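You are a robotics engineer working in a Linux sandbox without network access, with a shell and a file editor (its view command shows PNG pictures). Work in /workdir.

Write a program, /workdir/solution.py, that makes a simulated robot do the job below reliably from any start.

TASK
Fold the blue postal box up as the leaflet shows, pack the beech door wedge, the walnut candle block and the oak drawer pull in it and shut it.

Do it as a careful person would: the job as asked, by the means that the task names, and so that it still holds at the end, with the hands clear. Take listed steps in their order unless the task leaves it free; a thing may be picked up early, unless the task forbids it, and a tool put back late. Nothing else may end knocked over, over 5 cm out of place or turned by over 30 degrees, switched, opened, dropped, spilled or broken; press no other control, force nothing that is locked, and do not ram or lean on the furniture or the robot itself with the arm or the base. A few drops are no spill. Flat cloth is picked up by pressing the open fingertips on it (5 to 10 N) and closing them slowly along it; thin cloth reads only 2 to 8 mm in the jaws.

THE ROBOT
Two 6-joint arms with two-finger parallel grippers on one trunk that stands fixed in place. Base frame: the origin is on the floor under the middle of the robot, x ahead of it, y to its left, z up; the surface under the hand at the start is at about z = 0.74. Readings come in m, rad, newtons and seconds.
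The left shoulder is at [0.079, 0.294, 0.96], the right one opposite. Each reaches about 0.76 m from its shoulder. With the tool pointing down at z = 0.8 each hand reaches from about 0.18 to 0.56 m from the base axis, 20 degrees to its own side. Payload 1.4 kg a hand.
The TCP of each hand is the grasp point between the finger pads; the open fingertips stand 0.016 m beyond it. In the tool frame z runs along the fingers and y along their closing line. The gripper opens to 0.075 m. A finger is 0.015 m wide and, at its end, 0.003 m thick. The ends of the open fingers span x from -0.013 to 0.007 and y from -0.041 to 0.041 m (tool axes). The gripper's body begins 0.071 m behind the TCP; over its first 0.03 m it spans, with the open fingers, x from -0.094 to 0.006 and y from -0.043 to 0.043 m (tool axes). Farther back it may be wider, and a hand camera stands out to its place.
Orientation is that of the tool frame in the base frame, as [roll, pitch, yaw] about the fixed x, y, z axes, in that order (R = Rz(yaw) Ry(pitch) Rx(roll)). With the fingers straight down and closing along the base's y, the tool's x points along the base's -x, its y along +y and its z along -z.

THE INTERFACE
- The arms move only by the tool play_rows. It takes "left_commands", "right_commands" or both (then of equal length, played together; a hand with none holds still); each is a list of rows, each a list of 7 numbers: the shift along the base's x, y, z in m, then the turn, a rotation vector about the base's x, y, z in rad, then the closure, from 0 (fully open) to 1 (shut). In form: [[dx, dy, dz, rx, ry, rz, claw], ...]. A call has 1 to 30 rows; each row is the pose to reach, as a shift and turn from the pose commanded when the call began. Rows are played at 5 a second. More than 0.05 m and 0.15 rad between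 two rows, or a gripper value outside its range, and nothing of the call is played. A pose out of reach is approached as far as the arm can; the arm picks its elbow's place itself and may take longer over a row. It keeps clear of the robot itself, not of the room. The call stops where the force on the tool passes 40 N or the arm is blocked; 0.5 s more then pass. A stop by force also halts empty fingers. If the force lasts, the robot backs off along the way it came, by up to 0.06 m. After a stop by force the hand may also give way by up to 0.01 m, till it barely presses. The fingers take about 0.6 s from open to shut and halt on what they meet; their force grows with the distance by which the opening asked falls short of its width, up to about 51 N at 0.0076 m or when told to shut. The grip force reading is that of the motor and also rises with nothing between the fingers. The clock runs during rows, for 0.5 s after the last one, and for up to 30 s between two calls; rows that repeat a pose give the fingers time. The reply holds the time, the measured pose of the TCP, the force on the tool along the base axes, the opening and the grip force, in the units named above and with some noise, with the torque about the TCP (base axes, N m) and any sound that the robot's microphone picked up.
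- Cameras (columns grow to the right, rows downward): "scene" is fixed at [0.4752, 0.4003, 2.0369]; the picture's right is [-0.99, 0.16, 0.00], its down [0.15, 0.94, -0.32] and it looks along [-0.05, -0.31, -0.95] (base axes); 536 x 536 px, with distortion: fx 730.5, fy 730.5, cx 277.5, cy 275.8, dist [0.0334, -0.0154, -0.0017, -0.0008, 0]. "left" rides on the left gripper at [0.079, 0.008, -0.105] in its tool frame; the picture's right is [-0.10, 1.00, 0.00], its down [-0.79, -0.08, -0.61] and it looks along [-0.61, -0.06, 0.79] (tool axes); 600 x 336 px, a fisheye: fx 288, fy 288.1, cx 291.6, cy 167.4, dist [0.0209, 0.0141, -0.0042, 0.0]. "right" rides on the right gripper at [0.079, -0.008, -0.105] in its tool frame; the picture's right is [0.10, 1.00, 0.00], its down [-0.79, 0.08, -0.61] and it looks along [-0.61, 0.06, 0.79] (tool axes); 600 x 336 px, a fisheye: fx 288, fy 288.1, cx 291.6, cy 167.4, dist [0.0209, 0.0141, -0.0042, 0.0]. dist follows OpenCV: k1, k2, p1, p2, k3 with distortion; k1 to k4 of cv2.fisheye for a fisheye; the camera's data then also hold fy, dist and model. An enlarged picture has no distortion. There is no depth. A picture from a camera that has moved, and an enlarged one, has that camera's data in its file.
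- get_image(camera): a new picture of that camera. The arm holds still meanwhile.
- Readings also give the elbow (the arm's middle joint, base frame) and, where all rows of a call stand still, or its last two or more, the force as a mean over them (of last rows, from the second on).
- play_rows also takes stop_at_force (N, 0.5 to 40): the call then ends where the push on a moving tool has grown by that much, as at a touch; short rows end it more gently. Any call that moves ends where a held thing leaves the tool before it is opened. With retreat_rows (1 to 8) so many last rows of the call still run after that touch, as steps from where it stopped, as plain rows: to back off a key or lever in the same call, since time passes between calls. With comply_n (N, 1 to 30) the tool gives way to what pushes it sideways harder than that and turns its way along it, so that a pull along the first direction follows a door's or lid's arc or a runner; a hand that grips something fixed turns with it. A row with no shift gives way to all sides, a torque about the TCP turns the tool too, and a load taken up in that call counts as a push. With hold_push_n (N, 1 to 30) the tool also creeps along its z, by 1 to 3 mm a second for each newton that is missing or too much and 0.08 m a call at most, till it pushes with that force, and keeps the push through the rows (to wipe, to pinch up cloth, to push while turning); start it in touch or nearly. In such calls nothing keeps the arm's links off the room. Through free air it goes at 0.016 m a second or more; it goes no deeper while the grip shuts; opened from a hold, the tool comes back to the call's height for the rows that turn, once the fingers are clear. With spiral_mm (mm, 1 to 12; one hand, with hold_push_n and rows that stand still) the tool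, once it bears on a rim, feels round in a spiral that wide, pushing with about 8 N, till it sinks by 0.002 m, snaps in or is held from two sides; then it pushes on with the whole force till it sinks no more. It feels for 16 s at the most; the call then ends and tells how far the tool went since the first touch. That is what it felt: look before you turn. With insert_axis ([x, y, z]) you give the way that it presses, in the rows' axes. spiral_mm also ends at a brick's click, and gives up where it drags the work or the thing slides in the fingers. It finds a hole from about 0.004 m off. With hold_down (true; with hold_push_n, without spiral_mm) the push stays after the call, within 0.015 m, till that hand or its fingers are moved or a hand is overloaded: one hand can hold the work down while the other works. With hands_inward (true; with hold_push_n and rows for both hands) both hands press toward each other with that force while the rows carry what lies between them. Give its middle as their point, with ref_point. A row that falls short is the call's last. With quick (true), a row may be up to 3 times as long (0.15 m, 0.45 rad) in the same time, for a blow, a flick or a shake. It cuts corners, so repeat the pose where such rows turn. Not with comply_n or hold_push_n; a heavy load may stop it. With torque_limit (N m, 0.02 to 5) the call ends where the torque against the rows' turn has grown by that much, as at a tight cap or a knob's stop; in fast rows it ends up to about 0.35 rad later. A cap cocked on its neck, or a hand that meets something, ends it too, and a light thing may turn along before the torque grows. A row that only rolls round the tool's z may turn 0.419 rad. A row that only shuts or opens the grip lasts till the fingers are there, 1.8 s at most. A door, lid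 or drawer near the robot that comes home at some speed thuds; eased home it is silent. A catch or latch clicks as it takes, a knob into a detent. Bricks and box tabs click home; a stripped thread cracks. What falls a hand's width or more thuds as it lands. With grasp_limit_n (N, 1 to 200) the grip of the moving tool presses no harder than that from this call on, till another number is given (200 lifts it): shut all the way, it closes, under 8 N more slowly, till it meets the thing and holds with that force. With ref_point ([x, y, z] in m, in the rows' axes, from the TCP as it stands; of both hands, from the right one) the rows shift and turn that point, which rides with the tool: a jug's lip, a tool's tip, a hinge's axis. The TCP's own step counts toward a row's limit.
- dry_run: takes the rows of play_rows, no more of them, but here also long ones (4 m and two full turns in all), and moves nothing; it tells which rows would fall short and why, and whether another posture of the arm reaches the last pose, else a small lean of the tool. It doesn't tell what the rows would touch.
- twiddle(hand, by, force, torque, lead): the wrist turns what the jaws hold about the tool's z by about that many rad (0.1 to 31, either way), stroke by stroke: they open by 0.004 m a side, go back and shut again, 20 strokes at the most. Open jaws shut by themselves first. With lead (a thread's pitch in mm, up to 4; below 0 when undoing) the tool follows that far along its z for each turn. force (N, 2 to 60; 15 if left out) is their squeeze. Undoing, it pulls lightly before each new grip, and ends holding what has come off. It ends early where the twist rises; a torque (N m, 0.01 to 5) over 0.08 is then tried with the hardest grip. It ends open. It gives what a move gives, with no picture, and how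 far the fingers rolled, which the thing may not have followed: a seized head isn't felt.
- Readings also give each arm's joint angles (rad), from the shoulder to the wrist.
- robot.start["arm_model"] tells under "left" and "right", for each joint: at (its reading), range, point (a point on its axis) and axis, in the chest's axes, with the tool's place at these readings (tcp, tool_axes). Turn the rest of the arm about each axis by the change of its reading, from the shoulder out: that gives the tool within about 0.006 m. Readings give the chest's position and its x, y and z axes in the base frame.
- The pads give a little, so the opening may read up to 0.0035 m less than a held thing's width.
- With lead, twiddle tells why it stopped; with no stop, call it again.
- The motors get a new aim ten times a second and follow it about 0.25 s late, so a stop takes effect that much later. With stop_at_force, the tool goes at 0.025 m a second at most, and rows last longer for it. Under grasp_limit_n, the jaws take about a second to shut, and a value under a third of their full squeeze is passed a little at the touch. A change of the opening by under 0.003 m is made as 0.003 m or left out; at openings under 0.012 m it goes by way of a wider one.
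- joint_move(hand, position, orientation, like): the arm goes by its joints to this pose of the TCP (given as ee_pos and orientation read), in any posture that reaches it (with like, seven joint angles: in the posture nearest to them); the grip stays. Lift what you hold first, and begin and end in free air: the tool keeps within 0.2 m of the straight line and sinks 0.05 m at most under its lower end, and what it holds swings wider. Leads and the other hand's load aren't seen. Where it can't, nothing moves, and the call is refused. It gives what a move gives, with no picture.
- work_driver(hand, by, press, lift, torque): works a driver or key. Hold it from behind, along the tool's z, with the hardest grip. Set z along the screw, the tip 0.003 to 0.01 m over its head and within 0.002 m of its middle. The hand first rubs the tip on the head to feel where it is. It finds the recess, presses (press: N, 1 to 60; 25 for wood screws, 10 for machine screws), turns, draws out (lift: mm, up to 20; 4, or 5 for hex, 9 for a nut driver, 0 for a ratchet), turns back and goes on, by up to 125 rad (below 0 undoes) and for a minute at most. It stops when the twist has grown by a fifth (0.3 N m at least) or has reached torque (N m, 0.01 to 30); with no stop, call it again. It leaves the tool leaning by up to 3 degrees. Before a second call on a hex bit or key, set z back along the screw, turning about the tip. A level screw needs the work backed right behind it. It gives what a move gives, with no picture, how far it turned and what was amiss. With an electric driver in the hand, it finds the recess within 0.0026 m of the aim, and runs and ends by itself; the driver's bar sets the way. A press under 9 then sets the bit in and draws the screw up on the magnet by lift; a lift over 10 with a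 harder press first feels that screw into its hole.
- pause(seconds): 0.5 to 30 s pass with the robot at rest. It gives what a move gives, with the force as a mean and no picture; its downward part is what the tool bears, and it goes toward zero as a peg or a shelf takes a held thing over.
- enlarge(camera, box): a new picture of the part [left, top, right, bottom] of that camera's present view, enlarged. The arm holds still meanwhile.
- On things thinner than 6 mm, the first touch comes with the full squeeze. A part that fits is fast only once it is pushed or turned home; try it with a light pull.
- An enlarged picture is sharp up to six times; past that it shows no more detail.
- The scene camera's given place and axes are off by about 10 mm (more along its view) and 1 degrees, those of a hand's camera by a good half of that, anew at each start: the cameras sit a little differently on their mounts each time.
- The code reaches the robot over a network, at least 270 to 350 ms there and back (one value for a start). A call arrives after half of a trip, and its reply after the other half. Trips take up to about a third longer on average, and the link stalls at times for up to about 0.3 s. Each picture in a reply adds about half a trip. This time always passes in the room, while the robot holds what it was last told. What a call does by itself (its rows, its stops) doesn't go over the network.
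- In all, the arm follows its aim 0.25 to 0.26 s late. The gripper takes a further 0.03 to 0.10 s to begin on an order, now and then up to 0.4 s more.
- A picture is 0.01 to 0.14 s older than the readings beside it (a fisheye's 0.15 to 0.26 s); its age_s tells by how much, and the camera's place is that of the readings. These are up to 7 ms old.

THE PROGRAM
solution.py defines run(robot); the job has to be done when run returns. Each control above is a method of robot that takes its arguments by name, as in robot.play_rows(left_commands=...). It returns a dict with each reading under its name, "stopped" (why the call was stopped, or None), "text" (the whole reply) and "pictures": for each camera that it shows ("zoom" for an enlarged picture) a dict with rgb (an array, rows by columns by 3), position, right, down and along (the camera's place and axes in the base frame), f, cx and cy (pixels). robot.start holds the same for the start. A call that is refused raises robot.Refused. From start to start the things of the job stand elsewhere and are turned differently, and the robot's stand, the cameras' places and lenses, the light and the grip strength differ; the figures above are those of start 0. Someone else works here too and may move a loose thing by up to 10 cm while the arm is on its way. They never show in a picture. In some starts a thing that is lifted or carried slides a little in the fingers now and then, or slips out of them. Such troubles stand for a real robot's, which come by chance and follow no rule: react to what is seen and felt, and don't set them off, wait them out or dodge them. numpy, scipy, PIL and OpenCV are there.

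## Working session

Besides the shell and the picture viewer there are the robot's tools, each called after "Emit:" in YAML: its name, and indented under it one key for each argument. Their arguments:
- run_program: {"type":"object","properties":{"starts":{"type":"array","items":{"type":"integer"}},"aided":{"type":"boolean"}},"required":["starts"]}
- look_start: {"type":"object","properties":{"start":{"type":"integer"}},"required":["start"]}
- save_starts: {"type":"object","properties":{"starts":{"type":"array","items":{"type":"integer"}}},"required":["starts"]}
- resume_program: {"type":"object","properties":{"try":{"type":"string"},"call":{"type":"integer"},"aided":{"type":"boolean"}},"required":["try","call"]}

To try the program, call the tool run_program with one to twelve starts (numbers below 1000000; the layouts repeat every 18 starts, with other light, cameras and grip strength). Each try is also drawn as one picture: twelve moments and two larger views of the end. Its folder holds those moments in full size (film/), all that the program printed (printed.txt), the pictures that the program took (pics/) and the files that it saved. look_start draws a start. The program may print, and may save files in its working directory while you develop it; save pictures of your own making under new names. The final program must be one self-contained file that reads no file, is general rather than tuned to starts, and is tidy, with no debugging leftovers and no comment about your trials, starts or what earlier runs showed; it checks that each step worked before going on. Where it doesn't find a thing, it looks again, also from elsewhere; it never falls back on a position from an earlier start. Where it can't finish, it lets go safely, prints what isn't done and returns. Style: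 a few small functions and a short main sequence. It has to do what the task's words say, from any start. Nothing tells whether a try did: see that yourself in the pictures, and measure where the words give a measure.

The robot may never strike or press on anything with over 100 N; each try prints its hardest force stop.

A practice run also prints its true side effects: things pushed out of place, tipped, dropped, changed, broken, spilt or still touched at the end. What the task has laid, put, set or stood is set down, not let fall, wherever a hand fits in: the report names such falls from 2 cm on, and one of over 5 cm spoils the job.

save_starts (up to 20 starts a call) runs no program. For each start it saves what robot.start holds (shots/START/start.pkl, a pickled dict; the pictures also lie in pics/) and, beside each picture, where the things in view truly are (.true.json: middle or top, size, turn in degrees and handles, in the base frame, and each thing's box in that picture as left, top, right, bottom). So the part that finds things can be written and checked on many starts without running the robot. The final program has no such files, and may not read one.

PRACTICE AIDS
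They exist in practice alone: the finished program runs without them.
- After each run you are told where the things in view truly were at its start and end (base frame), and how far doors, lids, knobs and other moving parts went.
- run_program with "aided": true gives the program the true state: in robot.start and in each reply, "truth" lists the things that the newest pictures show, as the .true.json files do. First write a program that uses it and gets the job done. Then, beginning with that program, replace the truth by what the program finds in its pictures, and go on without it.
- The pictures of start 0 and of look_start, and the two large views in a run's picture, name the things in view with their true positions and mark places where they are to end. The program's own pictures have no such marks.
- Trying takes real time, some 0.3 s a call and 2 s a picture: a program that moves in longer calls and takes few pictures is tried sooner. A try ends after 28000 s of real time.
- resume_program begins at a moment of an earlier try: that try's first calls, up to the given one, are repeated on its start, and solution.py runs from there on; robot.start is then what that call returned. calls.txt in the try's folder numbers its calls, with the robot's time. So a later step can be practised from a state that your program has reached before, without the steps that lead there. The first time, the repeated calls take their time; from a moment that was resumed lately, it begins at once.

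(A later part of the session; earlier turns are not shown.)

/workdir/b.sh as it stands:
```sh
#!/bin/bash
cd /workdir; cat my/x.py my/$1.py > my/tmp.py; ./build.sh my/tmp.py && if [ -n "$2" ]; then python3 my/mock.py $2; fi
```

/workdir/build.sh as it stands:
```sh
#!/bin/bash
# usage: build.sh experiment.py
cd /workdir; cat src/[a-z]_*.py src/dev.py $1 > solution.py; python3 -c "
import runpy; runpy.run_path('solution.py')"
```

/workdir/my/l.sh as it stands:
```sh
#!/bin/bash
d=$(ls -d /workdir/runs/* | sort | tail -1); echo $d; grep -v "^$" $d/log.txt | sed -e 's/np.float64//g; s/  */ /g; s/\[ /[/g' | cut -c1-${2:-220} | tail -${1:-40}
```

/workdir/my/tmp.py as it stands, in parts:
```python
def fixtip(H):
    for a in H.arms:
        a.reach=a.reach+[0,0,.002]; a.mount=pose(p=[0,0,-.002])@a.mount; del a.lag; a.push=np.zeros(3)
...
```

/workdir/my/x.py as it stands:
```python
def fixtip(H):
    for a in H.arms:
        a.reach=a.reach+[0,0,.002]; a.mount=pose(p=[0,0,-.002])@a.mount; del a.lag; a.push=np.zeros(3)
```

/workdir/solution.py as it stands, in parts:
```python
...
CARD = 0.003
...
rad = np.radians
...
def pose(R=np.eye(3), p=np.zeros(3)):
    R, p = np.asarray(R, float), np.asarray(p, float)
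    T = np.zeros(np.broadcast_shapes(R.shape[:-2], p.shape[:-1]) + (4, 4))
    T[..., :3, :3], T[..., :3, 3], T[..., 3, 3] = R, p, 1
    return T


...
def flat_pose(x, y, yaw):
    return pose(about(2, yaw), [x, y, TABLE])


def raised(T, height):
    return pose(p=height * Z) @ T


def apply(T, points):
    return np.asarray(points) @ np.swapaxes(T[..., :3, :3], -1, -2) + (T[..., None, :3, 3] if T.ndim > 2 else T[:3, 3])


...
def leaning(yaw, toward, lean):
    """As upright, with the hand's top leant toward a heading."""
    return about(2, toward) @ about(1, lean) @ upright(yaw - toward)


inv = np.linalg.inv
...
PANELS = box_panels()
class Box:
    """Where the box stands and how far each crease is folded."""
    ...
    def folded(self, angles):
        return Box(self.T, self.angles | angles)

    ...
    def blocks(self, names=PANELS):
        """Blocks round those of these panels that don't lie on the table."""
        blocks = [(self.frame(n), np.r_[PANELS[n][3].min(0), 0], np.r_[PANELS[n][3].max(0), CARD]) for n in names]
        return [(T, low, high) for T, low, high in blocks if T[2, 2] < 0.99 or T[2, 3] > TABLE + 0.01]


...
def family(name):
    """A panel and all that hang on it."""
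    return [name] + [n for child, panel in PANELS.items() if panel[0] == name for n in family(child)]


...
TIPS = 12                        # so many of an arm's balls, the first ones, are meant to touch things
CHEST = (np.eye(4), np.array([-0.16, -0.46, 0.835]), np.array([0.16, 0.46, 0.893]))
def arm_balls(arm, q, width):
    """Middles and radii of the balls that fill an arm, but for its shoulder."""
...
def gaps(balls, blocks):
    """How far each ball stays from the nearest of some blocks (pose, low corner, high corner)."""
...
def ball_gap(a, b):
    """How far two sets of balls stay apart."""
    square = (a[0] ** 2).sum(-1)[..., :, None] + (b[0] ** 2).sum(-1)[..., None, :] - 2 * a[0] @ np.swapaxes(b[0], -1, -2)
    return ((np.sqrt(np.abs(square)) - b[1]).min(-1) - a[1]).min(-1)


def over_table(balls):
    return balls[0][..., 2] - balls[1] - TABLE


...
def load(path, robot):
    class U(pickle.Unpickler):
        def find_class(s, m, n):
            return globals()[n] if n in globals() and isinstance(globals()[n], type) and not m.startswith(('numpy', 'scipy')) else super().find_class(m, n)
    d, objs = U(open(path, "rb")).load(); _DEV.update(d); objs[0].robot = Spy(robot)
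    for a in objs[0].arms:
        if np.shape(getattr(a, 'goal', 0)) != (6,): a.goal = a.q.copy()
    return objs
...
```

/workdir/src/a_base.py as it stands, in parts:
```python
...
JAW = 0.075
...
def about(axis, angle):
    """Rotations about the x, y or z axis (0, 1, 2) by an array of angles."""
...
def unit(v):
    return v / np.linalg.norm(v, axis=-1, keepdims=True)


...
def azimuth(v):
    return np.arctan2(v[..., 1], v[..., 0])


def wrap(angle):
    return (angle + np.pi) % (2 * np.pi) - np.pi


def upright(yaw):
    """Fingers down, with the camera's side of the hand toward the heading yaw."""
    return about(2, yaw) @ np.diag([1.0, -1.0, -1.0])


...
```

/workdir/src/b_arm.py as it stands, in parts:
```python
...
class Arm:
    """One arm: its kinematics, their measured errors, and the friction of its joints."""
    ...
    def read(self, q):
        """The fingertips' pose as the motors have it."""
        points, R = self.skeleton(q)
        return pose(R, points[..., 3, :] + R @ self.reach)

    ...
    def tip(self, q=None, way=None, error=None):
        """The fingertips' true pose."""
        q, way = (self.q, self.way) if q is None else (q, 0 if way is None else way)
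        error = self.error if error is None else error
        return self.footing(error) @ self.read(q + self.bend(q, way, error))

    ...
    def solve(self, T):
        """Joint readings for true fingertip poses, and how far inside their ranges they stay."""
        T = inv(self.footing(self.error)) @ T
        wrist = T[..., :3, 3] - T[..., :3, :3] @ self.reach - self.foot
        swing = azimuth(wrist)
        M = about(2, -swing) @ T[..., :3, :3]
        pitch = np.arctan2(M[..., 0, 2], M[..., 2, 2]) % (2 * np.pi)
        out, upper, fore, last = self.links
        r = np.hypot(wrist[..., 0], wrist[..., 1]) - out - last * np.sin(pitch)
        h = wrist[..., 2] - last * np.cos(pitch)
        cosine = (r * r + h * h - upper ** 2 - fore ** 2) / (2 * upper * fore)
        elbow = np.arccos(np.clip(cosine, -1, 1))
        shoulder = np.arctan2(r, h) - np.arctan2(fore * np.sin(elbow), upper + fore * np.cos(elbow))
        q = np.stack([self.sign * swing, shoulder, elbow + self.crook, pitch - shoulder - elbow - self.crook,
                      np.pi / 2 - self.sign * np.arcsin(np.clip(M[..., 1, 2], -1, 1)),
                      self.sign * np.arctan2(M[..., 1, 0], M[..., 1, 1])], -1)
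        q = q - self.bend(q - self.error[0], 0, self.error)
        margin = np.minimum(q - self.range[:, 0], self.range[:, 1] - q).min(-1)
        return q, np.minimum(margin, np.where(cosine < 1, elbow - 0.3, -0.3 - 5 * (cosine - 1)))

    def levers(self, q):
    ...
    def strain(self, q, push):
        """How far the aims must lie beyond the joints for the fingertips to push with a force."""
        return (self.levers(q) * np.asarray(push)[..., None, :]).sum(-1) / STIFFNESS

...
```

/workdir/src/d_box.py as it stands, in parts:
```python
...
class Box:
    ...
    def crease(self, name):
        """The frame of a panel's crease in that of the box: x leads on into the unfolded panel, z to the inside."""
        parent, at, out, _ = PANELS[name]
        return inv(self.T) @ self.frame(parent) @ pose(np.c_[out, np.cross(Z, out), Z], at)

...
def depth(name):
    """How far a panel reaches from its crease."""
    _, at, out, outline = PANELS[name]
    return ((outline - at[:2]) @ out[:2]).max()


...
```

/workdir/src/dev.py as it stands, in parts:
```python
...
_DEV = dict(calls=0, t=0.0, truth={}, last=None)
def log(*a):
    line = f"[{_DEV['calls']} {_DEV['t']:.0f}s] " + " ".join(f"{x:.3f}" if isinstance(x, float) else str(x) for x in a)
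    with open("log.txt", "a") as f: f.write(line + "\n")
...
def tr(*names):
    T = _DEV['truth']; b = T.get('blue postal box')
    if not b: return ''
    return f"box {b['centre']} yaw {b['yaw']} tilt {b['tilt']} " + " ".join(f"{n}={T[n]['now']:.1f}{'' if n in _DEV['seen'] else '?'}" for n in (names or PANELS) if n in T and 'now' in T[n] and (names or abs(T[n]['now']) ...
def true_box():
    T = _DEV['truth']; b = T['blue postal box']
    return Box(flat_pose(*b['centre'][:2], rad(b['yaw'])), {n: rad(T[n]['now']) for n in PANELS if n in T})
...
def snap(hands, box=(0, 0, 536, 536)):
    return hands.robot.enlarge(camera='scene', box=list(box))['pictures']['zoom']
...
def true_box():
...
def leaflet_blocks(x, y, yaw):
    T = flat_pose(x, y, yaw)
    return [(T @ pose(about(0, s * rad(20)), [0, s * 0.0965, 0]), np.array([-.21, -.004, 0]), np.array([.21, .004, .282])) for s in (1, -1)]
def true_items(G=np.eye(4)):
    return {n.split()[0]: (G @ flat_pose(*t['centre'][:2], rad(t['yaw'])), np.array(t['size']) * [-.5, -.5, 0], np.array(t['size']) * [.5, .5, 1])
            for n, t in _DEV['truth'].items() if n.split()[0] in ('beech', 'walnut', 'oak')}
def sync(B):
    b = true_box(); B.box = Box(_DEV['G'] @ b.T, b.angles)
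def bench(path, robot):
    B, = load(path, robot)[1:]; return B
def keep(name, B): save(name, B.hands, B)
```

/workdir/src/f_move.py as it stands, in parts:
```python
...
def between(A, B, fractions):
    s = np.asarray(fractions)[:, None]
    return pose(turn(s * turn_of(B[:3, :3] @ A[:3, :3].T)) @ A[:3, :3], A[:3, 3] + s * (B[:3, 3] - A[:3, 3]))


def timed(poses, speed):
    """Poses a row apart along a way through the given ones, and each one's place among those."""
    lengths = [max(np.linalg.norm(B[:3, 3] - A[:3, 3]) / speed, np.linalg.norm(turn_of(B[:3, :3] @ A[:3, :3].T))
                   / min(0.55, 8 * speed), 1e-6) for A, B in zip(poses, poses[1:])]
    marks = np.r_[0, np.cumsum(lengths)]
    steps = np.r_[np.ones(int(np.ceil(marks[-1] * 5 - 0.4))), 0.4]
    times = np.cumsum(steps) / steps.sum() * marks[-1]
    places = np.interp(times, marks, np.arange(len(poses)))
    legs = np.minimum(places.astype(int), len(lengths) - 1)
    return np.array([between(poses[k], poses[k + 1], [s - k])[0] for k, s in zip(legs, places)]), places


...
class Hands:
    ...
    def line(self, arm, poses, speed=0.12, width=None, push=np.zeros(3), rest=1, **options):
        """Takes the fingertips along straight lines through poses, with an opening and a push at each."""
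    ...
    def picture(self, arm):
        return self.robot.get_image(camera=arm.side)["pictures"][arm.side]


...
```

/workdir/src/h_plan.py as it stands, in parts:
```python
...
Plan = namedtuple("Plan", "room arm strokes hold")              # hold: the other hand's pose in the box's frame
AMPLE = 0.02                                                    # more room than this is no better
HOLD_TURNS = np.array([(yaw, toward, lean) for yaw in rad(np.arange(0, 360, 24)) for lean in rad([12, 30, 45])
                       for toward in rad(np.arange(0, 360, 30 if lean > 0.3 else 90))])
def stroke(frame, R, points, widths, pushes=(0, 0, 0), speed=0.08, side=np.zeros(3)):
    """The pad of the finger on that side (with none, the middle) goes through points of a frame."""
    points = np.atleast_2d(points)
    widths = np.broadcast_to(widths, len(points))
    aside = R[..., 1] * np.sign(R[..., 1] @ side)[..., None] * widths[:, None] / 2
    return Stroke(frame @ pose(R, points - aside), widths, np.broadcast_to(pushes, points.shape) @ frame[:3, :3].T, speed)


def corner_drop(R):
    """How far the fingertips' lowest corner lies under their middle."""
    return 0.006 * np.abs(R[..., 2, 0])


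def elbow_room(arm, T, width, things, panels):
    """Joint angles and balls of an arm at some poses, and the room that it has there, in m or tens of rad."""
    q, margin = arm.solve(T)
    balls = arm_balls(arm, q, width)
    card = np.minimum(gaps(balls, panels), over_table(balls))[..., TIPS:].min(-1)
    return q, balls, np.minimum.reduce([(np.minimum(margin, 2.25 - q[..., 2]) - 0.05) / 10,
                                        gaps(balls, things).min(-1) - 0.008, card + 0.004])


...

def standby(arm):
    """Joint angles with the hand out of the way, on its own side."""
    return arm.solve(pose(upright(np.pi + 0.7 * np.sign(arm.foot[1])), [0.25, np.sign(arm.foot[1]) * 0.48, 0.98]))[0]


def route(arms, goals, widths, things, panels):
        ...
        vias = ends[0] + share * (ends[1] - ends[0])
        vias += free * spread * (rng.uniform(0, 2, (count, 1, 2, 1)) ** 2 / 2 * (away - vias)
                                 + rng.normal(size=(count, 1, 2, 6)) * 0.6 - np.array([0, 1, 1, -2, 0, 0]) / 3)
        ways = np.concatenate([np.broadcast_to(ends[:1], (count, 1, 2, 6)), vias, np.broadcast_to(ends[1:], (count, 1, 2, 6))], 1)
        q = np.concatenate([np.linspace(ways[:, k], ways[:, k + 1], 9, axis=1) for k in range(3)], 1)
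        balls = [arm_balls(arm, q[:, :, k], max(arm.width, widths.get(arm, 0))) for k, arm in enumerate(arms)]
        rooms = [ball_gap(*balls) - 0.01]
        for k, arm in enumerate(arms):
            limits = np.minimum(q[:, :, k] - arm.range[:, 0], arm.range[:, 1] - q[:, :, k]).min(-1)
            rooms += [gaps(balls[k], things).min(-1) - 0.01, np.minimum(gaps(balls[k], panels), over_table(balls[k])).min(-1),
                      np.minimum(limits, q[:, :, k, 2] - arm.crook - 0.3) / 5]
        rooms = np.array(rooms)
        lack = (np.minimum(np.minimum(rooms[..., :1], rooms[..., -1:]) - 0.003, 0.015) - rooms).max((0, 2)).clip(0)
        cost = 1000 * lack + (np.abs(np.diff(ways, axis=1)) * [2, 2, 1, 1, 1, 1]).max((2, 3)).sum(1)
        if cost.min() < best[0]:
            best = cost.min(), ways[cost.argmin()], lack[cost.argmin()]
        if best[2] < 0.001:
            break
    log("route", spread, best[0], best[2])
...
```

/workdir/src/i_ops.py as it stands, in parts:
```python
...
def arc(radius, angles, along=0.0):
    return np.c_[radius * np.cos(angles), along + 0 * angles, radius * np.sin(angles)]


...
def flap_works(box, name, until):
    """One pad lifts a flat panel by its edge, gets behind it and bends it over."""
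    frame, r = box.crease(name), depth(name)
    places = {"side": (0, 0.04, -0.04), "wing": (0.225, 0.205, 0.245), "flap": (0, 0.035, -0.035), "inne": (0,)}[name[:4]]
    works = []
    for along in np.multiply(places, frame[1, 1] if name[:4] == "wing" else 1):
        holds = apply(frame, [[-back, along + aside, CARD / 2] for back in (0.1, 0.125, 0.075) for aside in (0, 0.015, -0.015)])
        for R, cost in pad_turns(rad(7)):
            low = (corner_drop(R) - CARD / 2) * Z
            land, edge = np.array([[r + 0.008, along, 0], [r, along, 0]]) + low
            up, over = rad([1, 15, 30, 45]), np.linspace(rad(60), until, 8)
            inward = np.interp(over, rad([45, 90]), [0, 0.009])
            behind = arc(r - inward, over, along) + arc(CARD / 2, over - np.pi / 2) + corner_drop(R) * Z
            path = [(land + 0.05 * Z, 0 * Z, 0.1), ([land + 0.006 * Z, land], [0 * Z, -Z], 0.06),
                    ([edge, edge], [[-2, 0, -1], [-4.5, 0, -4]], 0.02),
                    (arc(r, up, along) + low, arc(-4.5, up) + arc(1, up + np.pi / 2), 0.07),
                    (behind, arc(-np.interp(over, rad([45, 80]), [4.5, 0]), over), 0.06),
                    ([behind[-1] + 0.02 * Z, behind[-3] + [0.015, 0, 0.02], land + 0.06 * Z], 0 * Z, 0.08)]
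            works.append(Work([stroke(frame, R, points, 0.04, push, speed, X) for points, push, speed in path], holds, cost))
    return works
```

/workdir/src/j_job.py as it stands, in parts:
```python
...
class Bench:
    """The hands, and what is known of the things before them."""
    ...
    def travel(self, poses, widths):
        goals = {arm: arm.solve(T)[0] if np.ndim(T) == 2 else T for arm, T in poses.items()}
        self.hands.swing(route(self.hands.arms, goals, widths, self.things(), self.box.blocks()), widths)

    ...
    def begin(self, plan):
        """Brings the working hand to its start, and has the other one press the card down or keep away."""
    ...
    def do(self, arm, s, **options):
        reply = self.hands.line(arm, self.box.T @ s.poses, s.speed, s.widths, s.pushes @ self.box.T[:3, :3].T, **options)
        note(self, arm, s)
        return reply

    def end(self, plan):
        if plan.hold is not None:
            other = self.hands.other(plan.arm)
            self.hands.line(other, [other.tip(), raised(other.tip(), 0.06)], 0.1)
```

```bash
cd /workdir; python3 - <<'E'
p='/workdir/src/f_move.py'; s=open(p).read()
s=s.replace("""/ min(0.55, 8 * speed), 1e-6) for A, B in zip(poses, poses[1:])]""","""/ min(0.55, 8 * speed), 0.2 * np.allclose(A, B), 1e-6) for A, B in zip(poses, poses[1:])]""")
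s=s.replace('''"""Poses a row apart along a way through the given ones, and each one's place among those."""''','''"""Poses a row apart along a way through the given ones (a repeat lasts a row), and their places among those."""''')
open(p,'w').write(s)
p='/workdir/src/h_plan.py'; s=open(p).read()
a=s.index("def elbow_room"); b=s.index("def standby")
s=s[:a]+'''def elbow_room(arm, T, width, push, things, panels):
    """The balls of an arm at some poses and at its aims for them, and the room that it has, in m or tens of rad."""
    q, margin = arm.solve(T)
    aim = q + arm.strain(q, push)
    balls, aimed = arm_balls(arm, q, width), arm_balls(arm, aim, width)
    margin = np.minimum.reduce([margin, arm.margin(aim), 2.25 - q[..., 2]])
    card = np.minimum(gaps(balls, panels), over_table(balls))[..., TIPS:].min(-1)
    room = np.minimum.reduce([(margin - 0.03) / 10, card + 0.004, gaps(balls, things).min(-1) - 0.008,
                              gaps(aimed, [CHEST]).min(-1) - 0.008])
    return q, np.stack([balls[0], aimed[0]]), balls[1], room


def best_hold(arm, box, points, things, panels, swept):
    """The best pose to press on one of the points, clear of the balls that the other arm sweeps."""
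    R = leaning(*HOLD_TURNS.T)
    down = pose(R[:, None], apply(box.T, points) + corner_drop(R)[:, None, None] * Z).reshape(-1, 4, 4)
    cost = np.add.outer(0.004 * HOLD_TURNS[:, 2], 0.0004 * np.arange(len(points))).ravel()
    able = arm.solve(down)[1] > 0.1
    best = -1, None
    if not able.any():
        return best
    down, cost = down[able], cost[able]
    _, middles, radii, room = elbow_room(arm, np.stack([down, raised(down, HOVER)]), 0, [[-HOLD * Z], [0 * Z]], things, panels)
    room = np.minimum(room.min(0), AMPLE) - cost
    for batch in np.array_split(np.argsort(-room), len(room) // 40 + 1):
        if room[batch[0]] <= best[0] + 0.001:
            break
        apart = np.minimum(ball_gap((middles[:, 0, batch], radii), swept).min(0),
                           ball_gap((middles[0, 1, batch], radii), [part[:len(radii)] for part in swept]))
        score = np.minimum(room[batch], apart - 0.01 - cost[batch])
        if score.max() > best[0]:
            best = score.max(), inv(box.T) @ down[batch[score.argmax()]]
    return best


def choose(arms, box, things, works, moving=(), states=()):
    """The arm and the way of working that leave the most room, with a hold for the other hand if one is asked for.

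    The panels named moving pass through the given states of the box."""
    standing = box.blocks([name for name in PANELS if name not in moving])
    passing = standing + [block for state in states for block in state.blocks(moving)]
    poses, widths, pushes = (np.array([np.concatenate([s[k] for s in work.strokes]) for work in works]) for k in range(3))
    options = []
    for arm in arms:
        q, middles, radii, room = elbow_room(arm, box.T @ poses, widths, pushes @ box.T[:3, :3].T, things, standing)
        room = np.minimum(room.min(1), AMPLE) - [work.cost for work in works] - (np.abs(np.diff(q, axis=1)).max((1, 2)) > 2)
        options += [(room[k], arm, work, middles[:, k], radii) for k, work in enumerate(works)]
    best = Plan(-1, None, None, None)
    for room, arm, work, middles, radii in sorted(options, key=lambda option: -option[0])[:12]:
        if room <= max(best.room + 0.002, -0.015):
            break
        hold = None
        if work.holds is not None:
            other = arms[1 - arms.index(arm)]
            held, hold = best_hold(other, box, work.holds, things, passing, outstanding(middles, radii))
            room = min(room, held - work.cost)
        if room > best.room:
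            best = Plan(room, arm, work.strokes, hold)
    return best


def outstanding(middles, radii, count=7):
    """The balls of a few of an arm's postures, the first one first, that stand for all of them."""
    middles = middles.reshape(-1, len(radii), 3)
    picked = [0]
    for _ in range(count - 1):
        picked.append(np.abs(middles[:, None] - middles[picked]).max((2, 3)).min(1).argmax())
    return middles[picked].reshape(-1, 3), np.tile(radii, count)


'''+s[b:]
s=s.replace("HOLD_TURNS =","HOLD, HOVER = 10.0, 0.06                                        # the holding hand's push, and its height before\nHOLD_TURNS =")
s=s.replace("""            limits = np.minimum(q[:, :, k] - arm.range[:, 0], arm.range[:, 1] - q[:, :, k]).min(-1)
""","").replace("np.minimum(limits, q[:, :, k, 2] - arm.crook - 0.3) / 5]","arm.margin(q[:, :, k]) / 5]")
open(p,'w').write(s)
p='/workdir/src/b_arm.py'; s=open(p).read()
s=s.replace("""        margin = np.minimum(q - self.range[:, 0], self.range[:, 1] - q).min(-1)
        return q, np.minimum(margin, np.where(cosine < 1, elbow - 0.3, -0.3 - 5 * (cosine - 1)))
""","""        return q, self.margin(q) - 5 * np.maximum(cosine - 1, 0)

    def margin(self, q):
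        \"\"\"How far joint angles stay inside their ranges, and from a stretched elbow.\"\"\"
        inside = np.minimum(q - self.range[:, 0], self.range[:, 1] - q).min(-1)
        return np.minimum(inside, q[..., 2] - self.crook - 0.3)
""")
open(p,'w').write(s)
p='/workdir/src/i_ops.py'; s=open(p).read()
a=s.index("            land, edge ="); b=s.index("            works.append")
s=s[:a]+'''            land, edge = np.array([[r + 0.007, along, 0], [r - 0.002, along, 0]]) + low
            up, over = rad([2, 15, 30, 45]), np.linspace(rad(60), until, 8)
            inward = np.interp(over, rad([45, 90]), [0, 0.009])
            behind = arc(r - inward, over, along) + arc(CARD / 2, over - np.pi / 2) + corner_drop(R) * Z
            path = [(land + 0.05 * Z, 0 * Z, 0.1), ([land + 0.005 * Z, land, land], [0 * Z, -2 * Z, -2.5 * Z], 0.05),
                    ([edge] * 4, [[-3, 0, -2], [-5.5, 0, -2], [-5.5, 0, -2], [-5, 0, -1]], 0.03),
                    (arc(r - 0.002, up, along) + low, arc(-4.5, up) + arc(1, up + np.pi / 2), 0.06),
                    (behind, arc(-np.interp(over, rad([45, 80]), [4.5, 0]), over), 0.06),
                    ([behind[-1] + 0.02 * Z, behind[-3] + [0.015, 0, 0.02], land + 0.06 * Z], 0 * Z, 0.08)]
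'''+s[b:]
s=s.replace("for back in (0.1, 0.125, 0.075) for aside in (0, 0.015, -0.015)]","for back in (0.1, 0.125, 0.075) for aside in (0, 0.018, -0.018)]")
s=s.replace('"side": (0, 0.04, -0.04)','"side": (0, 0.05, -0.05)')
open(p,'w').write(s)
E
./b.sh e7 4
cat > my/ex1.py <<'E'
import sys,pickle,runpy,numpy as np,time
G=runpy.run_path('solution.py'); globals().update({k:v for k,v in G.items() if not k.startswith('__')})
st=pickle.load(open('shots/6/start.pkl','rb')); arms=(Arm(st,'left'),Arm(st,'right'))
def ev(x,y,yaw):
    box=Box(flat_pose(x,y,rad(yaw))); out=[]
    for name in ('side-','side+'):
        p=choose(arms,box,[CHEST],flap_works(box,name,rad(165)),family(name),[box.folded({name:a}) for a in rad([45,90,130,165])])
        out.append('%3.0f%s'%(max(p.room*1e3,-99),p.arm.side[0] if p.arm else '-'))
    return '/'.join(out)
for yaw in map(int,sys.argv[1:]):
    print('yaw',yaw)
    for x in (.46,.42,.38,.34):
        print(x,'  '.join(ev(x,y,yaw) for y in (.1,.05,0,-.05,-.1,-.15,-.2)),flush=True)
E
export OMP_NUM_THREADS=1; (python3 my/ex1.py 100 120 135 > /tmp/a.txt &  python3 my/ex1.py 150 180 210 > /tmp/b.txt; wait); cat /tmp/a.txt /tmp/b.txt
```

```text
[72 44s]   at [ 26.6 -50.   17.7] off [ 0.  0. -0.] w 40.0 box [0.357, -0.018, 0.741] yaw 153.0 tilt 0 
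[73 47s]   at [124.6 -49.9  63.9] off [ 0.   0.1 -0. ] w 40.0 box [0.357, -0.018, 0.741] yaw 153.0 tilt 0 
[75 49s] CHECKPOINT side+ call 75

yaw 100
0.46  15r/ 17l   17r/ 17l   17r/ 17l   17r/ 17l   17r/ 15l   17r/ 15l   17r/  8l
0.42  17r/ 17l   17r/ 17l   17r/ 17l   17r/ 17l   17r/ 17l   17r/ 15l   17r/ 13l
0.38  17r/ 17l   17r/ 17l   17r/ 17l   17r/ 17l   17r/ 17l   17r/ 17l   17r/ 13l
0.34  16r/ 17l   17r/ 17l   17r/ 17l   17r/ 17l   17r/ 17l   17r/ 17l   17r/ 15l
yaw 120
0.46  15r/ 17l   15r/ 17l   17r/ 17l   17r/ 17l   17r/ 17l   17r/-17r   17r/-19r
0.42  15r/ 16l   16r/ 17l   17r/ 17l   17r/ 17l   17r/ 17l   17r/ 17l   17r/-19r
0.38  14r/ 15l   16r/ 15l   17r/ 17l   17r/ 17l   17r/ 17l   17r/ 17l   17r/-17r
0.34  14r/ 15l   14r/ 15l   17r/ 15l   17r/ 15l   17r/ 17l   17r/ 17l   17r/ 17l
yaw 135
0.46  13r/ 16l   13r/ 16l   15r/ 17l   15r/ 17l   15r/ 17l   17r/-19r   17r/-32r
0.42  13r/ 15l   14r/ 15l   17r/ 17l   17r/ 17l   17r/ 17l   17r/ 17l   17r/-19r
0.38  13r/ 13l   13r/ 14l   14r/ 14l   17r/ 15l   17r/ 17l   17r/ 17l   17r/  3l
0.34   2r/ 11l   13r/  8l   13r/  9l   15r/ 14l   17r/ 16l   17r/ 17l   17r/ 17l
yaw 150
0.46  13r/ 14l   13r/ 15l   13r/ 16l   15r/ 16l   15r/ 16l   15r/ 15l   15r/-12r
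0.42  13r/ 13l   15r/ 15l   15r/ 17l   15r/ 17l   17r/ 17l   17r/ 15l   17r/ 15l
0.38  13r/  3r   14r/  5r   17r/ 11l   17r/ 15l   17r/ 17l   17r/ 17l   17r/ 15l
0.34  15l/-12r   11r/ -5r   13r/ -7r   15r/ -4l   17r/  5l   17r/  9l   17r/ 13l
yaw 180
0.46 -99-/ 12r  -99-/ 12r  -99-/ 12l  -99-/ 12l  -99-/ 12l  -99-/ 12l  -99-/ 12l
0.42  13l/ 13r   13l/  9r    9r/  9l   14r/  9l   14r/ 13l   14r/ 13l   13r/ 13l
0.38  17l/ 15r   13l/ 15l   13l/ 15l   14r/ 15l   17r/ 15l   17r/ 14l   17r/ 13l
0.34  15l/ -9r   13l/ -9r   13l/ -9l   13l/ -9l   15r/ -9l   16r/ -9l   16r/-10r
yaw 210
0.46  15l/ 16r   15l/ 16r   13l/ 16r   13l/ 15r   11l/ 14r  -14l/ 14r  -99-/ 13r
0.42  17l/ 17r   15l/ 17r   15l/ 17r   15l/ 15r   12l/ 13r   11l/ 11r    4l/ 12r
0.38  17l/ 17r   17l/ 15r   17l/ 11r   14l/  5l   13l/  3l   11l/  4r   16r/ 12r
0.34  17l/  5r   15l/ -4r   13l/ -6l   11l/ -5l   15r/-12l   15r/-12l   15r/ -2r
```

```bash
cd /workdir; cat > my/e9.py <<'E'
def main(robot):
    H,box=load('/workdir/runs/006_start6/ck_touched.pkl',robot); fixtip(H)
    G=_DEV['G']=box.T@inv(true_box().T)
    B=Bench(H,box,[(G@T,a,b) for T,a,b in leaflet_blocks(.547,-.325,rad(-130))],true_items(G))
    arm=H.right
    def drag(f,dx,dy,da,fr=.8,at=(0,0)):
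        R=upright(azimuth(B.box.T[:3,3]-arm.foot)+np.pi); T=pose(R,apply(B.box.T,[*at,CARD]))
        B.travel({arm:raised(T,.02)},{arm:JAW})
        H.line(arm,[raised(T,.004),T,T,T],.05,push=[0*Z,-2*Z,-f*Z,-f*Z]); sync(B); b0=B.box.T; h0=arm.tip()
        T2=pose(about(2,rad(da))@R,T[:3,3]+[dx,dy,0]); d=np.array([dx,dy,0.]); d=d/(np.linalg.norm(d)+1e-9)
        H.line(arm,list(between(T,T2,[.1,.9,1])),.04,push=[f*(fr*d-Z)]*2+[f*(fr*d-Z)],rest=2); sync(B)
        D=lambda A,B_:np.round(np.r_[(B_-A)[:3,3]*1e3,np.degrees(wrap(azimuth(B_[:3,0])-azimuth(A[:3,0])))],1)
        log(f,dx,dy,da,'hand',D(h0,arm.tip()),'box',D(b0,B.box.T),'F',arm.force,tr())
        H.line(arm,[arm.tip(),raised(arm.tip(),.02)],.08); sync(B); log('   after',D(b0,B.box.T))
    drag(4,0,-.04,0)
    drag(10,.03,0,0)
    drag(5,0,0,-20)
    drag(5,0,-.04,-15)
    drag(4,0,.04,0,at=(0,.06))
E
./b.sh e9 3
```

```text
[74 44s] 4 0 0.040 0 hand [ 6.3 62.8  1.1  0. ] box [0. 0. 0. 0.] F [0 0 0] box [0.357, -0.018, 0.741] yaw 153.0 tilt 0 
[75 45s]    after [0. 0. 0. 0.]
```

Emit:
resume_program:
  try: "006_start6"
  call: 55
  aided: true

```text
start 6: the program ran to its end; ended at 168 s after 20 calls; force stops 0; side effects: none; picture: runs/023_start6/film.png
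truly, at the start (base frame, m): blue postal box middle [0.357, -0.019, 0.741], turned 153.0 degrees; beech door wedge middle [0.608, 0.043, 0.754], turned 100.0 degrees; blue postal box inside top [0.356, -0.02, 0.743], turned 153.0 degrees; walnut candle block middle [0.675, -0.045, 0.754], turned 155.0 degrees; oak drawer pull middle [0.562, 0.226, 0.754], turned 47.0 degrees; blue postal box right front ear middle [0.305, 0.128, 0.741], turned to -0.0 degrees (shut 90.0, open 0.0); blue postal box front wall middle [0.405, 0.077, 0.741], turned to -0.0 degrees (shut 90.0, open 0.0); blue postal box wall top middle [0.418, 0.103, 0.741], turned to -0.0 degrees (shut 90.0, open 0.0); blue postal box right side middle [0.256, 0.032, 0.741], turned to 0.0 degrees (shut 90.0, open 0.0); blue postal box inner wall middle [0.431, 0.128, 0.741], turned to -0.0 degrees (shut 90.0, open 0.0); blue postal box back wall middle [0.308, -0.115, 0.741], turned to -0.0 degrees (shut 90.0, open 0.0); blue postal box lid middle [0.262, -0.206, 0.741], turned to 0.0 degrees (shut 90.0, open 0.0); blue postal box left back ear middle [0.409, -0.165, 0.741], turned to 0.0 degrees (shut 90.0, open 0.0); blue postal box left lid wing middle [0.352, -0.254, 0.741], turned to 0.0 degrees (shut 90.0, open 0.0); blue postal box right back ear middle [0.209, -0.064, 0.741], turned to 0.0 degrees (shut 90.0, open 0.0); blue postal box right lid wing middle [0.17, -0.163, 0.741], turned to 0.0 degrees (shut 90.0, open 0.0)
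truly, at the end (base frame, m): blue postal box middle [0.406, -0.025, 0.741], turned 149.0 degrees; beech door wedge middle [0.608, 0.043, 0.754], turned 100.0 degrees; blue postal box inside top [0.405, -0.026, 0.743], turned 149.0 degrees; walnut candle block middle [0.675, -0.045, 0.754], turned 155.0 degrees; oak drawer pull middle [0.562, 0.226, 0.754], turned 47.0 degrees; blue postal box back wall middle [0.351, -0.116, 0.741], turned to 0.0 degrees (shut 90.0, open 0.0); blue postal box right side middle [0.31, 0.034, 0.742], turned to 0.2 degrees (shut 90.0, open 0.0); blue postal box right back ear middle [0.255, -0.058, 0.742], turned to 0.3 degrees (shut 90.0, open 0.0); blue postal box left side middle [0.502, -0.083, 0.742], turned to 0.3 degrees (shut 90.0, open 0.0); blue postal box left back ear middle [0.447, -0.174, 0.742], turned to 0.3 degrees (shut 90.0, open 0.0); blue postal box front wall middle [0.462, 0.067, 0.741], turned to -0.0 degrees (shut 90.0, open 0.0); blue postal box lid middle [0.298, -0.204, 0.741], turned to -0.0 degrees (shut 90.0, open 0.0); blue postal box wall top middle [0.477, 0.092, 0.741], turned to 0.0 degrees (shut 90.0, open 0.0); blue postal box right front ear middle [0.366, 0.125, 0.742], turned to 0.2 degrees (shut 90.0, open 0.0); blue postal box right lid wing middle [0.209, -0.154, 0.742], turned to 0.0 degrees (shut 90.0, open 0.0); blue postal box left front ear middle [0.558, 0.009, 0.742], turned to 0.2 degrees (shut 90.0, open 0.0)
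truly, parts that move: blue postal box right front ear turns from 90 (shut) to 0 (open) degrees: -0 at the start, -0 to 0.2 on the way, 0.2 at the end; blue postal box front wall turns from 90 (shut) to 0 (open) degrees: -0 at the start, -0 to 0.1 on the way, -0 at the end; blue postal box wall top turns from 90 (shut) to 0 (open) degrees: -0 at the start, -0 to -0 on the way, 0 at the end; blue postal box right side turns from 90 (shut) to 0 (open) degrees: 0 at the start, 0 to 0.2 on the way, 0.2 at the end; blue postal box inner wall turns from 90 (shut) to 0 (open) degrees: -0 at the start, -0 to -0 on the way, -0 at the end; blue postal box back wall turns from 90 (shut) to 0 (open) degrees: -0 at the start, -0 to 0.3 on the way, 0 at the end; blue postal box lid turns from 90 (shut) to 0 (open) degrees: 0 at the start, -0.4 to 0 on the way, -0 at the end; blue postal box left back ear turns from 90 (shut) to 0 (open) degrees: 0 at the start, 0 to 0.3 on the way, 0.3 at the end
```

```bash
cd /workdir; my/l.sh 40 200
```

```text
/workdir/runs/023_start6
[55 123s] route 0.100 2.992 0.000
[58 133s] 4 0 -0.040 0 hand [-0.2 -46.6 0.2 -0.2] box [-1.8 -24.1 0. -0.5] F [3.9 7.2 0.9] box [0.356, -0.042, 0.741] yaw 153.0 tilt 0 
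[59 134s] after [-1.8 -24.1 0. -0.5]
[59 134s] route 0 0.069 0.000
[62 141s] 10 0.030 0 0 hand [58.4 7.1 1.7 0.5] box [47.3 5.9 0. -3.2] F [-11.5 -4.8 10.6] box [0.403, -0.036, 0.741] yaw 150.0 tilt 0 
[63 143s] after [47.4 5.9 0. -3.2]
[63 143s] route 0 0.138 0.000
[66 149s] 5 0 0 -20 hand [9.4 4.7 1.1 -19.4] box [0.1 0.3 0. -0.1] F [5.6 4.1 0.8] box [0.403, -0.036, 0.741] yaw 150.0 tilt 0 
[67 151s] after [0.1 0.1 0. -0.1]
[67 151s] route 0 0.309 0.000
[70 158s] 5 0 -0.040 -15 hand [-4.3 -44.6 0. -14.4] box [-0.1 -21.6 0. -2. ] F [4.9 6.1 1.9] box [0.403, -0.058, 0.741] yaw 148.0 tilt 0 
[71 160s] after [0.2 -21.7 0. -2. ]
[71 160s] route 0 0.310 0.000
[74 166s] 4 0 0.040 0 hand [4.1 47.6 0.9 -0.4] box [2.7 33. 0. 1.2] F [-5.4 -6.6 5.2] box [0.406, -0.025, 0.741] yaw 149.0 tilt 0 
[75 168s] after [2.7 33.3 0. 1.2]
```

```bash
cd /workdir; cat > my/e9.py <<'E'
def main(robot):
    H,box=load('/workdir/runs/006_start6/ck_touched.pkl',robot); fixtip(H)
    G=_DEV['G']=box.T@inv(true_box().T)
    B=Bench(H,box,[(G@T,a,b) for T,a,b in leaflet_blocks(.547,-.325,rad(-130))],true_items(G))
    arm=H.right; f=10; fr=.4
    R=upright(azimuth(B.box.T[:3,3]-arm.foot)+np.pi); T=pose(R,apply(B.box.T,[0,0,CARD]))
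    B.travel({arm:raised(T,.02)},{arm:0})
    H.line(arm,[raised(T,.004),T,T,T],.05,push=[0*Z,-2*Z,-f*Z,-f*Z]); sync(B); b0=B.box.T; h0=arm.tip()
    D=lambda A,B_:np.round(np.r_[(B_-A)[:3,3]*1e3,np.degrees(wrap(azimuth(B_[:3,0])-azimuth(A[:3,0])))],1)
    v=np.array([.025,-.045,0]); d=unit(v)
    for k in (.1,.4,.7,1):
        H.line(arm,[pose(R,T[:3,3]+k*v)],.04,push=f*(fr*d-Z),rest=1); sync(B)
        log(k,'hand',D(h0,arm.tip()),'box',D(b0,B.box.T),'F',arm.force)
    H.line(arm,[arm.tip(),raised(arm.tip(),.04)],.08); sync(B); log('   after',D(b0,B.box.T),tr())
    for name in ('side-','side+'):
        plan=B.plan(flap_works(B.box,name,rad(165)),family(name),[B.box.folded({name:a}) for a in rad([45,90,130,165])])
        B.begin(plan); sync(B); log(tr())
        for s in plan.strokes[1:]: B.do(plan.arm,s)
        H.picture(plan.arm)
        B.end(plan); sync(B)
        keep(name,B)
    snap(H,(100,150,480,530))
E
./b.sh e9 3
```

```text
[80 61s]   at [124.6 -49.9  63.9] off [ 0.   0.1 -0. ] w 40.0 box [0.357, -0.018, 0.741] yaw 153.0 tilt 0 
[82 63s] CHECKPOINT side+ call 82
```

Emit:
resume_program:
  try: "006_start6"
  call: 55
  aided: true

```text
start 6: the program ran to its end; ended at 186 s after 28 calls; force stops 0; side effects: none; picture: runs/024_start6/film.png
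truly, at the start (base frame, m): blue postal box middle [0.357, -0.019, 0.741], turned 153.0 degrees; beech door wedge middle [0.608, 0.043, 0.754], turned 100.0 degrees; blue postal box inside top [0.356, -0.02, 0.743], turned 153.0 degrees; walnut candle block middle [0.675, -0.045, 0.754], turned 155.0 degrees; oak drawer pull middle [0.562, 0.226, 0.754], turned 47.0 degrees; blue postal box right front ear middle [0.305, 0.128, 0.741], turned to -0.0 degrees (shut 90.0, open 0.0); blue postal box front wall middle [0.405, 0.077, 0.741], turned to -0.0 degrees (shut 90.0, open 0.0); blue postal box wall top middle [0.418, 0.103, 0.741], turned to -0.0 degrees (shut 90.0, open 0.0); blue postal box right side middle [0.256, 0.032, 0.741], turned to 0.0 degrees (shut 90.0, open 0.0); blue postal box inner wall middle [0.431, 0.128, 0.741], turned to -0.0 degrees (shut 90.0, open 0.0); blue postal box back wall middle [0.308, -0.115, 0.741], turned to -0.0 degrees (shut 90.0, open 0.0); blue postal box lid middle [0.262, -0.206, 0.741], turned to 0.0 degrees (shut 90.0, open 0.0); blue postal box left back ear middle [0.409, -0.165, 0.741], turned to 0.0 degrees (shut 90.0, open 0.0); blue postal box left lid wing middle [0.352, -0.254, 0.741], turned to 0.0 degrees (shut 90.0, open 0.0); blue postal box right back ear middle [0.209, -0.064, 0.741], turned to 0.0 degrees (shut 90.0, open 0.0); blue postal box right lid wing middle [0.17, -0.163, 0.741], turned to 0.0 degrees (shut 90.0, open 0.0)
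truly, at the end (base frame, m): blue postal box middle [0.375, -0.046, 0.741], turned 152.0 degrees; beech door wedge middle [0.608, 0.043, 0.754], turned 100.0 degrees; blue postal box inside top [0.374, -0.047, 0.743], turned 152.0 degrees; walnut candle block middle [0.675, -0.045, 0.754], turned 155.0 degrees; oak drawer pull middle [0.562, 0.226, 0.754], turned 47.0 degrees; blue postal box front wall middle [0.426, 0.049, 0.742], turned to 0.1 degrees (shut 90.0, open 0.0); blue postal box wall top middle [0.439, 0.074, 0.742], turned to 0.0 degrees (shut 90.0, open 0.0); blue postal box right side middle [0.276, 0.008, 0.742], turned to 0.0 degrees (shut 90.0, open 0.0); blue postal box left side middle [0.473, -0.099, 0.742], turned to 0.0 degrees (shut 90.0, open 0.0); blue postal box right front ear middle [0.327, 0.102, 0.742], turned to 0.0 degrees (shut 90.0, open 0.0); blue postal box left front ear middle [0.524, -0.004, 0.742], turned to 0.0 degrees (shut 90.0, open 0.0); blue postal box inner wall middle [0.453, 0.099, 0.742], turned to -0.0 degrees (shut 90.0, open 0.0); blue postal box back wall middle [0.324, -0.14, 0.742], turned to 0.1 degrees (shut 90.0, open 0.0); blue postal box right back ear middle [0.225, -0.086, 0.742], turned to 0.2 degrees (shut 90.0, open 0.0); blue postal box left back ear middle [0.422, -0.193, 0.742], turned to 0.2 degrees (shut 90.0, open 0.0); blue postal box lid middle [0.275, -0.23, 0.742], turned to -0.1 degrees (shut 90.0, open 0.0)
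truly, parts that move: blue postal box right front ear turns from 90 (shut) to 0 (open) degrees: -0 at the start, -0 to -0 on the way, 0 at the end; blue postal box front wall turns from 90 (shut) to 0 (open) degrees: -0 at the start, -0 to 0.1 on the way, 0.1 at the end; blue postal box wall top turns from 90 (shut) to 0 (open) degrees: -0 at the start, -0 to -0 on the way, 0 at the end; blue postal box right side turns from 90 (shut) to 0 (open) degrees: 0 at the start, 0 to 0.2 on the way, 0 at the end; blue postal box inner wall turns from 90 (shut) to 0 (open) degrees: -0 at the start, -0 to -0 on the way, -0 at the end; blue postal box back wall turns from 90 (shut) to 0 (open) degrees: -0 at the start, -0 to 0.2 on the way, 0.1 at the end; blue postal box lid turns from 90 (shut) to 0 (open) degrees: 0 at the start, -0.2 to 0 on the way, -0.1 at the end; blue postal box left back ear turns from 90 (shut) to 0 (open) degrees: 0 at the start, 0 to 0.2 on the way, 0.2 at the end
```

```bash
cd /workdir; my/l.sh 40 200
```

```text
/workdir/runs/024_start6
[55 123s] route 0 2.992 0.000
[58 131s] 0.100 hand [4.1 -5.3 0.3 0.6] box [1.6 -2.5 0. -0.2] F [2. 8.4 6.8]
[59 133s] 0.400 hand [13.7 -17.2 0.5 0.6] box [7.3 -10.6 0. -0.6] F [2.5 8.1 7.5]
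[60 135s] 0.700 hand [22.6 -30.5 1. 0.2] box [13.1 -19.4 0. -1.1] F [2.3 9.1 5.8]
[61 137s] 1 hand [30.6 -43.4 0.5 0.4] box [19.5 -28.8 0. -1.6] F [2.8 8.9 6.2]
[62 139s] after [19.5 -29.3 0. -1.9] box [0.377, -0.047, 0.741] yaw 151.0 tilt 0 
[62 139s] plan ['side-'] 0.015 right 1.1s p[-125. -50. 54.] cam 88 lean 17 to 114 HOLD p[38. -50. 4.] cam -77 lean 30 to 29
[62 139s] route 0 3.550 0.000
[65 149s] box [0.378, -0.047, 0.741] yaw 151.0 tilt 0 
[66 151s] at [-121.8 -46.6 5.8] off [2.7 3.4 1.8] w 39.9 box [0.377, -0.047, 0.741] yaw 151.0 tilt 0 
[67 154s] at [-112.8 -47.4 6.8] off [2.8 2.6 2.8] w 40.3 box [0.377, -0.047, 0.741] yaw 152.0 tilt 0 
[68 156s] at [-72.3 -38.3 25.6] off [28.9 11.7 -12.9] w 39.9 box [0.375, -0.046, 0.741] yaw 151.0 tilt 0 
[69 158s] at [-24.8 -45.9 14.5] off [1.7 4.1 -3.3] w 39.9 box [0.375, -0.046, 0.741] yaw 151.0 tilt 0 
[70 162s] at [-126.2 -50.4 65.5] off [-1.6 -0.4 1.5] w 39.9 box [0.375, -0.046, 0.741] yaw 151.0 tilt 0 
[72 164s] CHECKPOINT side- call 72
[72 164s] plan ['side+'] 0.013 left 1.7s p[125. -50. 54.] cam -88 lean 17 to 66 HOLD p[-39. -50. 4.] cam 85 lean 30 to 149
[72 164s] route 0 0.316 0.000
[75 172s] box [0.374, -0.045, 0.741] yaw 152.0 tilt 0 
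[76 174s] at [129.1 -50.3 5.1] off [4.6 -0.3 1.1] w 39.9 box [0.374, -0.045, 0.741] yaw 152.0 tilt 0 
[77 177s] at [116.9 -51.2 5.6] off [1.3 -1.2 1.6] w 40.3 box [0.374, -0.045, 0.741] yaw 152.0 tilt 0 
[78 179s] at [79.2 -37.3 40.1] off [-22. 12.7 1.6] w 39.9 box [0.375, -0.046, 0.741] yaw 152.0 tilt 0 
[79 182s] at [28.2 -50.3 17.3] off [1.6 -0.3 -0.5] w 39.9 box [0.375, -0.046, 0.741] yaw 152.0 tilt 0 
[80 183s] TEXT ['left hand out of reach, approached as far as the arm can: row 1 (row 1: the arm would meet the other arm; short by 0.015 m and 0.017 rad)']
[80 183s] at [27. -52.6 19.5] off [-97.6 -2.6 -44.5] w 39.9 box [0.375, -0.046, 0.741] yaw 152.0 tilt 0 
[82 185s] CHECKPOINT side+ call 82
```

```bash
cd /workdir; cat > my/e8.py <<'E'
def main(robot):
    B=bench('/workdir/runs/022_start6/ck_held.pkl',robot); H=B.hands; name='side-'
    arm=H.right; fr=B.box.crease(name); along=-.04; yaw=-np.pi/2; r=depth(name)
    log(azimuth((inv(B.box.T@fr)@arm.tip())[:3,0]))
    for lean,pitch,w,f,d,inside,v in [(7,15,.04,4.5,0,.002,.06),(7,0,.04,4.5,0,.002,.06),(7,0,.075,4.5,0,.002,.06),(7,0,.04,4.5,4,0,.06),(7,15,.04,4.5,4,0,.06),(7,0,.04,2.5,4,0,.06),(7,15,.04,2.5,4,0,.06),
          (7,0,.04,4.5,4,0,.02),(7,15,.04,4.5,4,0,.02),(3,0,.075,4.5,4,0,.06),(7,-15,.04,4.5,4,0,.06),(7,-15,.04,2.5,4,0,.02)]:
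        R=leaning(yaw,0,rad(lean))@about(1,rad(pitch)); low=(corner_drop(R)-CARD/2)*Z; out=[]
        def go(tag,pts,push,speed,rest=1):
            s=stroke(fr,R,pts,w,push,speed,X); H.line(arm,B.box.T@s.poses,s.speed,s.widths,s.pushes@B.box.T[:3,:3].T,rest=rest)
            T=inv(B.box.T@fr)@arm.tip(); pad=T[:3,3]+T[:3,1]*np.sign(T[0,1])*w/2-low
            if tag: out.append(f"{tag} {np.round(pad[::2]*1e3,1)} {_DEV['truth'][name]['now']}")
        land,edge=np.array([[r+.007,along,0],[r-inside,along,0]])+low
        go('land',[land+.015*Z,land+.005*Z,land,land],[0*Z,0*Z,-2*Z,-2.5*Z],.05)
        if d: go('edge',[edge]*3,[[-3,0,-1],[-4.5,0,-1],[-f,0,-d]],.02,2)
        else: go('edge',[edge]*4,[[-3,0,-2],[-5.5,0,-2],[-5.5,0,-2],[-5,0,-1]],.03)
        up=rad([2,10,20]); go('up',arc(r-inside,up,along)+low,arc(-f,up)+arc(1,up+np.pi/2),v)
        ok=_DEV['truth'][name]['now']>8
        if ok: go('',[edge+.02*Z,edge+[-.008,0,.025],edge+[-.008,0,.003],edge+[-.008,0,.003],land+.015*Z],[0*Z,0*Z,0*Z,-3*Z,0*Z],.08)
        else: go('',[land+.02*Z],0*Z,.08)
        log((lean,pitch,w,f,d,inside,v),'OK' if ok else '--',*out); sync(B)
E
./b.sh e8 13 | head -3
```

```text
~~~^^^^^^^
  File "solution.py", line 932, in main
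    go('land',[land+.015*Z,land+.005*Z,land,land],[0*Z,0*Z,-2*Z,-2.5*Z],.05)
```

Emit:
resume_program:
  try: "022_start6"
  call: 58
  aided: true

```text
start 6: the program ran to its end; ended at 134 s after 0 calls; force stops 0; side effects: post box is still touched; picture: runs/025_start6/film.png
truly, at the start (base frame, m): blue postal box middle [0.357, -0.019, 0.741], turned 153.0 degrees; beech door wedge middle [0.608, 0.043, 0.754], turned 100.0 degrees; blue postal box inside top [0.356, -0.02, 0.743], turned 153.0 degrees; walnut candle block middle [0.675, -0.045, 0.754], turned 155.0 degrees; oak drawer pull middle [0.562, 0.226, 0.754], turned 47.0 degrees; blue postal box right front ear middle [0.305, 0.128, 0.741], turned to -0.0 degrees (shut 90.0, open 0.0); blue postal box front wall middle [0.405, 0.077, 0.741], turned to -0.0 degrees (shut 90.0, open 0.0); blue postal box wall top middle [0.418, 0.103, 0.741], turned to -0.0 degrees (shut 90.0, open 0.0); blue postal box right side middle [0.256, 0.032, 0.741], turned to 0.0 degrees (shut 90.0, open 0.0); blue postal box inner wall middle [0.431, 0.128, 0.741], turned to -0.0 degrees (shut 90.0, open 0.0); blue postal box back wall middle [0.308, -0.115, 0.741], turned to -0.0 degrees (shut 90.0, open 0.0); blue postal box lid middle [0.262, -0.206, 0.741], turned to 0.0 degrees (shut 90.0, open 0.0); blue postal box left back ear middle [0.409, -0.165, 0.741], turned to 0.0 degrees (shut 90.0, open 0.0); blue postal box left lid wing middle [0.352, -0.254, 0.741], turned to 0.0 degrees (shut 90.0, open 0.0); blue postal box right back ear middle [0.209, -0.064, 0.741], turned to 0.0 degrees (shut 90.0, open 0.0); blue postal box right lid wing middle [0.17, -0.163, 0.741], turned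 to 0.0 degrees (shut 90.0, open 0.0)
truly, at the end (base frame, m): blue postal box middle [0.357, -0.018, 0.741], turned 153.0 degrees; beech door wedge middle [0.608, 0.043, 0.754], turned 100.0 degrees; blue postal box inside top [0.357, -0.02, 0.743], turned 153.0 degrees; walnut candle block middle [0.675, -0.045, 0.754], turned 155.0 degrees; oak drawer pull middle [0.562, 0.226, 0.754], turned 47.0 degrees; blue postal box back wall middle [0.309, -0.114, 0.741], turned to 0.0 degrees (shut 90.0, open 0.0); blue postal box left side middle [0.458, -0.069, 0.742], turned to 0.0 degrees (shut 90.0, open 0.0); blue postal box right side middle [0.257, 0.032, 0.741], turned to 0.0 degrees (shut 90.0, open 0.0); blue postal box right back ear middle [0.209, -0.063, 0.742], turned to 0.0 degrees (shut 90.0, open 0.0); blue postal box left back ear middle [0.409, -0.164, 0.742], turned to 0.0 degrees (shut 90.0, open 0.0); blue postal box left front ear middle [0.506, 0.027, 0.742], turned to -0.0 degrees (shut 90.0, open 0.0); blue postal box lid middle [0.263, -0.205, 0.742], turned to -0.0 degrees (shut 90.0, open 0.0); blue postal box front wall middle [0.406, 0.077, 0.742], turned to 0.0 degrees (shut 90.0, open 0.0); blue postal box right lid wing middle [0.171, -0.162, 0.741], turned to 0.0 degrees (shut 90.0, open 0.0); blue postal box right front ear middle [0.306, 0.128, 0.742], turned to -0.0 degrees (shut 90.0, open 0.0); blue postal box left lid wing middle [0.352, -0.254, 0.742], turned to 0.0 degrees (shut 90.0, open 0.0)
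truly, parts that move: blue postal box right front ear turns from 90 (shut) to 0 (open) degrees: -0 at the start, -0 to -0 on the way, -0 at the end; blue postal box front wall turns from 90 (shut) to 0 (open) degrees: -0 at the start, -0 to -0 on the way, 0 at the end; blue postal box wall top turns from 90 (shut) to 0 (open) degrees: -0 at the start, -0 to -0 on the way, -0 at the end; blue postal box right side turns from 90 (shut) to 0 (open) degrees: 0 at the start, 0 to 0 on the way, 0 at the end; blue postal box inner wall turns from 90 (shut) to 0 (open) degrees: -0 at the start, -0 to -0 on the way, -0 at the end; blue postal box back wall turns from 90 (shut) to 0 (open) degrees: -0 at the start, -0 to -0 on the way, 0 at the end; blue postal box lid turns from 90 (shut) to 0 (open) degrees: 0 at the start, 0 to 0 on the way, -0 at the end; blue postal box left back ear turns from 90 (shut) to 0 (open) degrees: 0 at the start, 0 to 0 on the way, 0 at the end
~~~^^^^^^^
  File "solution.py", line 932, in main
    go('land',[land+.015*Z,land+.005*Z,land,land],[0*Z,0*Z,-2*Z,-2.5*Z],.05)
    ~~^^^^^^^^^^^^^^^^^^^^^^^^^^^^^^^^^^^^^^^^^^^^^^^^^^^^^^^^^^^^^^^^^^^^^^
  File "solution.py", line 928, in go
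    s=stroke(fr,R,pts,w,push,speed,X); H.line(arm,B.box.T@s.poses,s.speed,s.widths,s.pushes@B.box.T[:3,:3].T,rest=rest)
                                       ~~~~~~^^^^^^^^^^^^^^^^^^^^^^^^^^^^^^^^^^^^^^^^^^^^^^^^^^^^^^^^^^^^^^^^^^^^^^^^^^
  File "solution.py", line 521, in line
    raise Failed("a hand can't reach")
<run_path>.Failed: a hand can't reach
```

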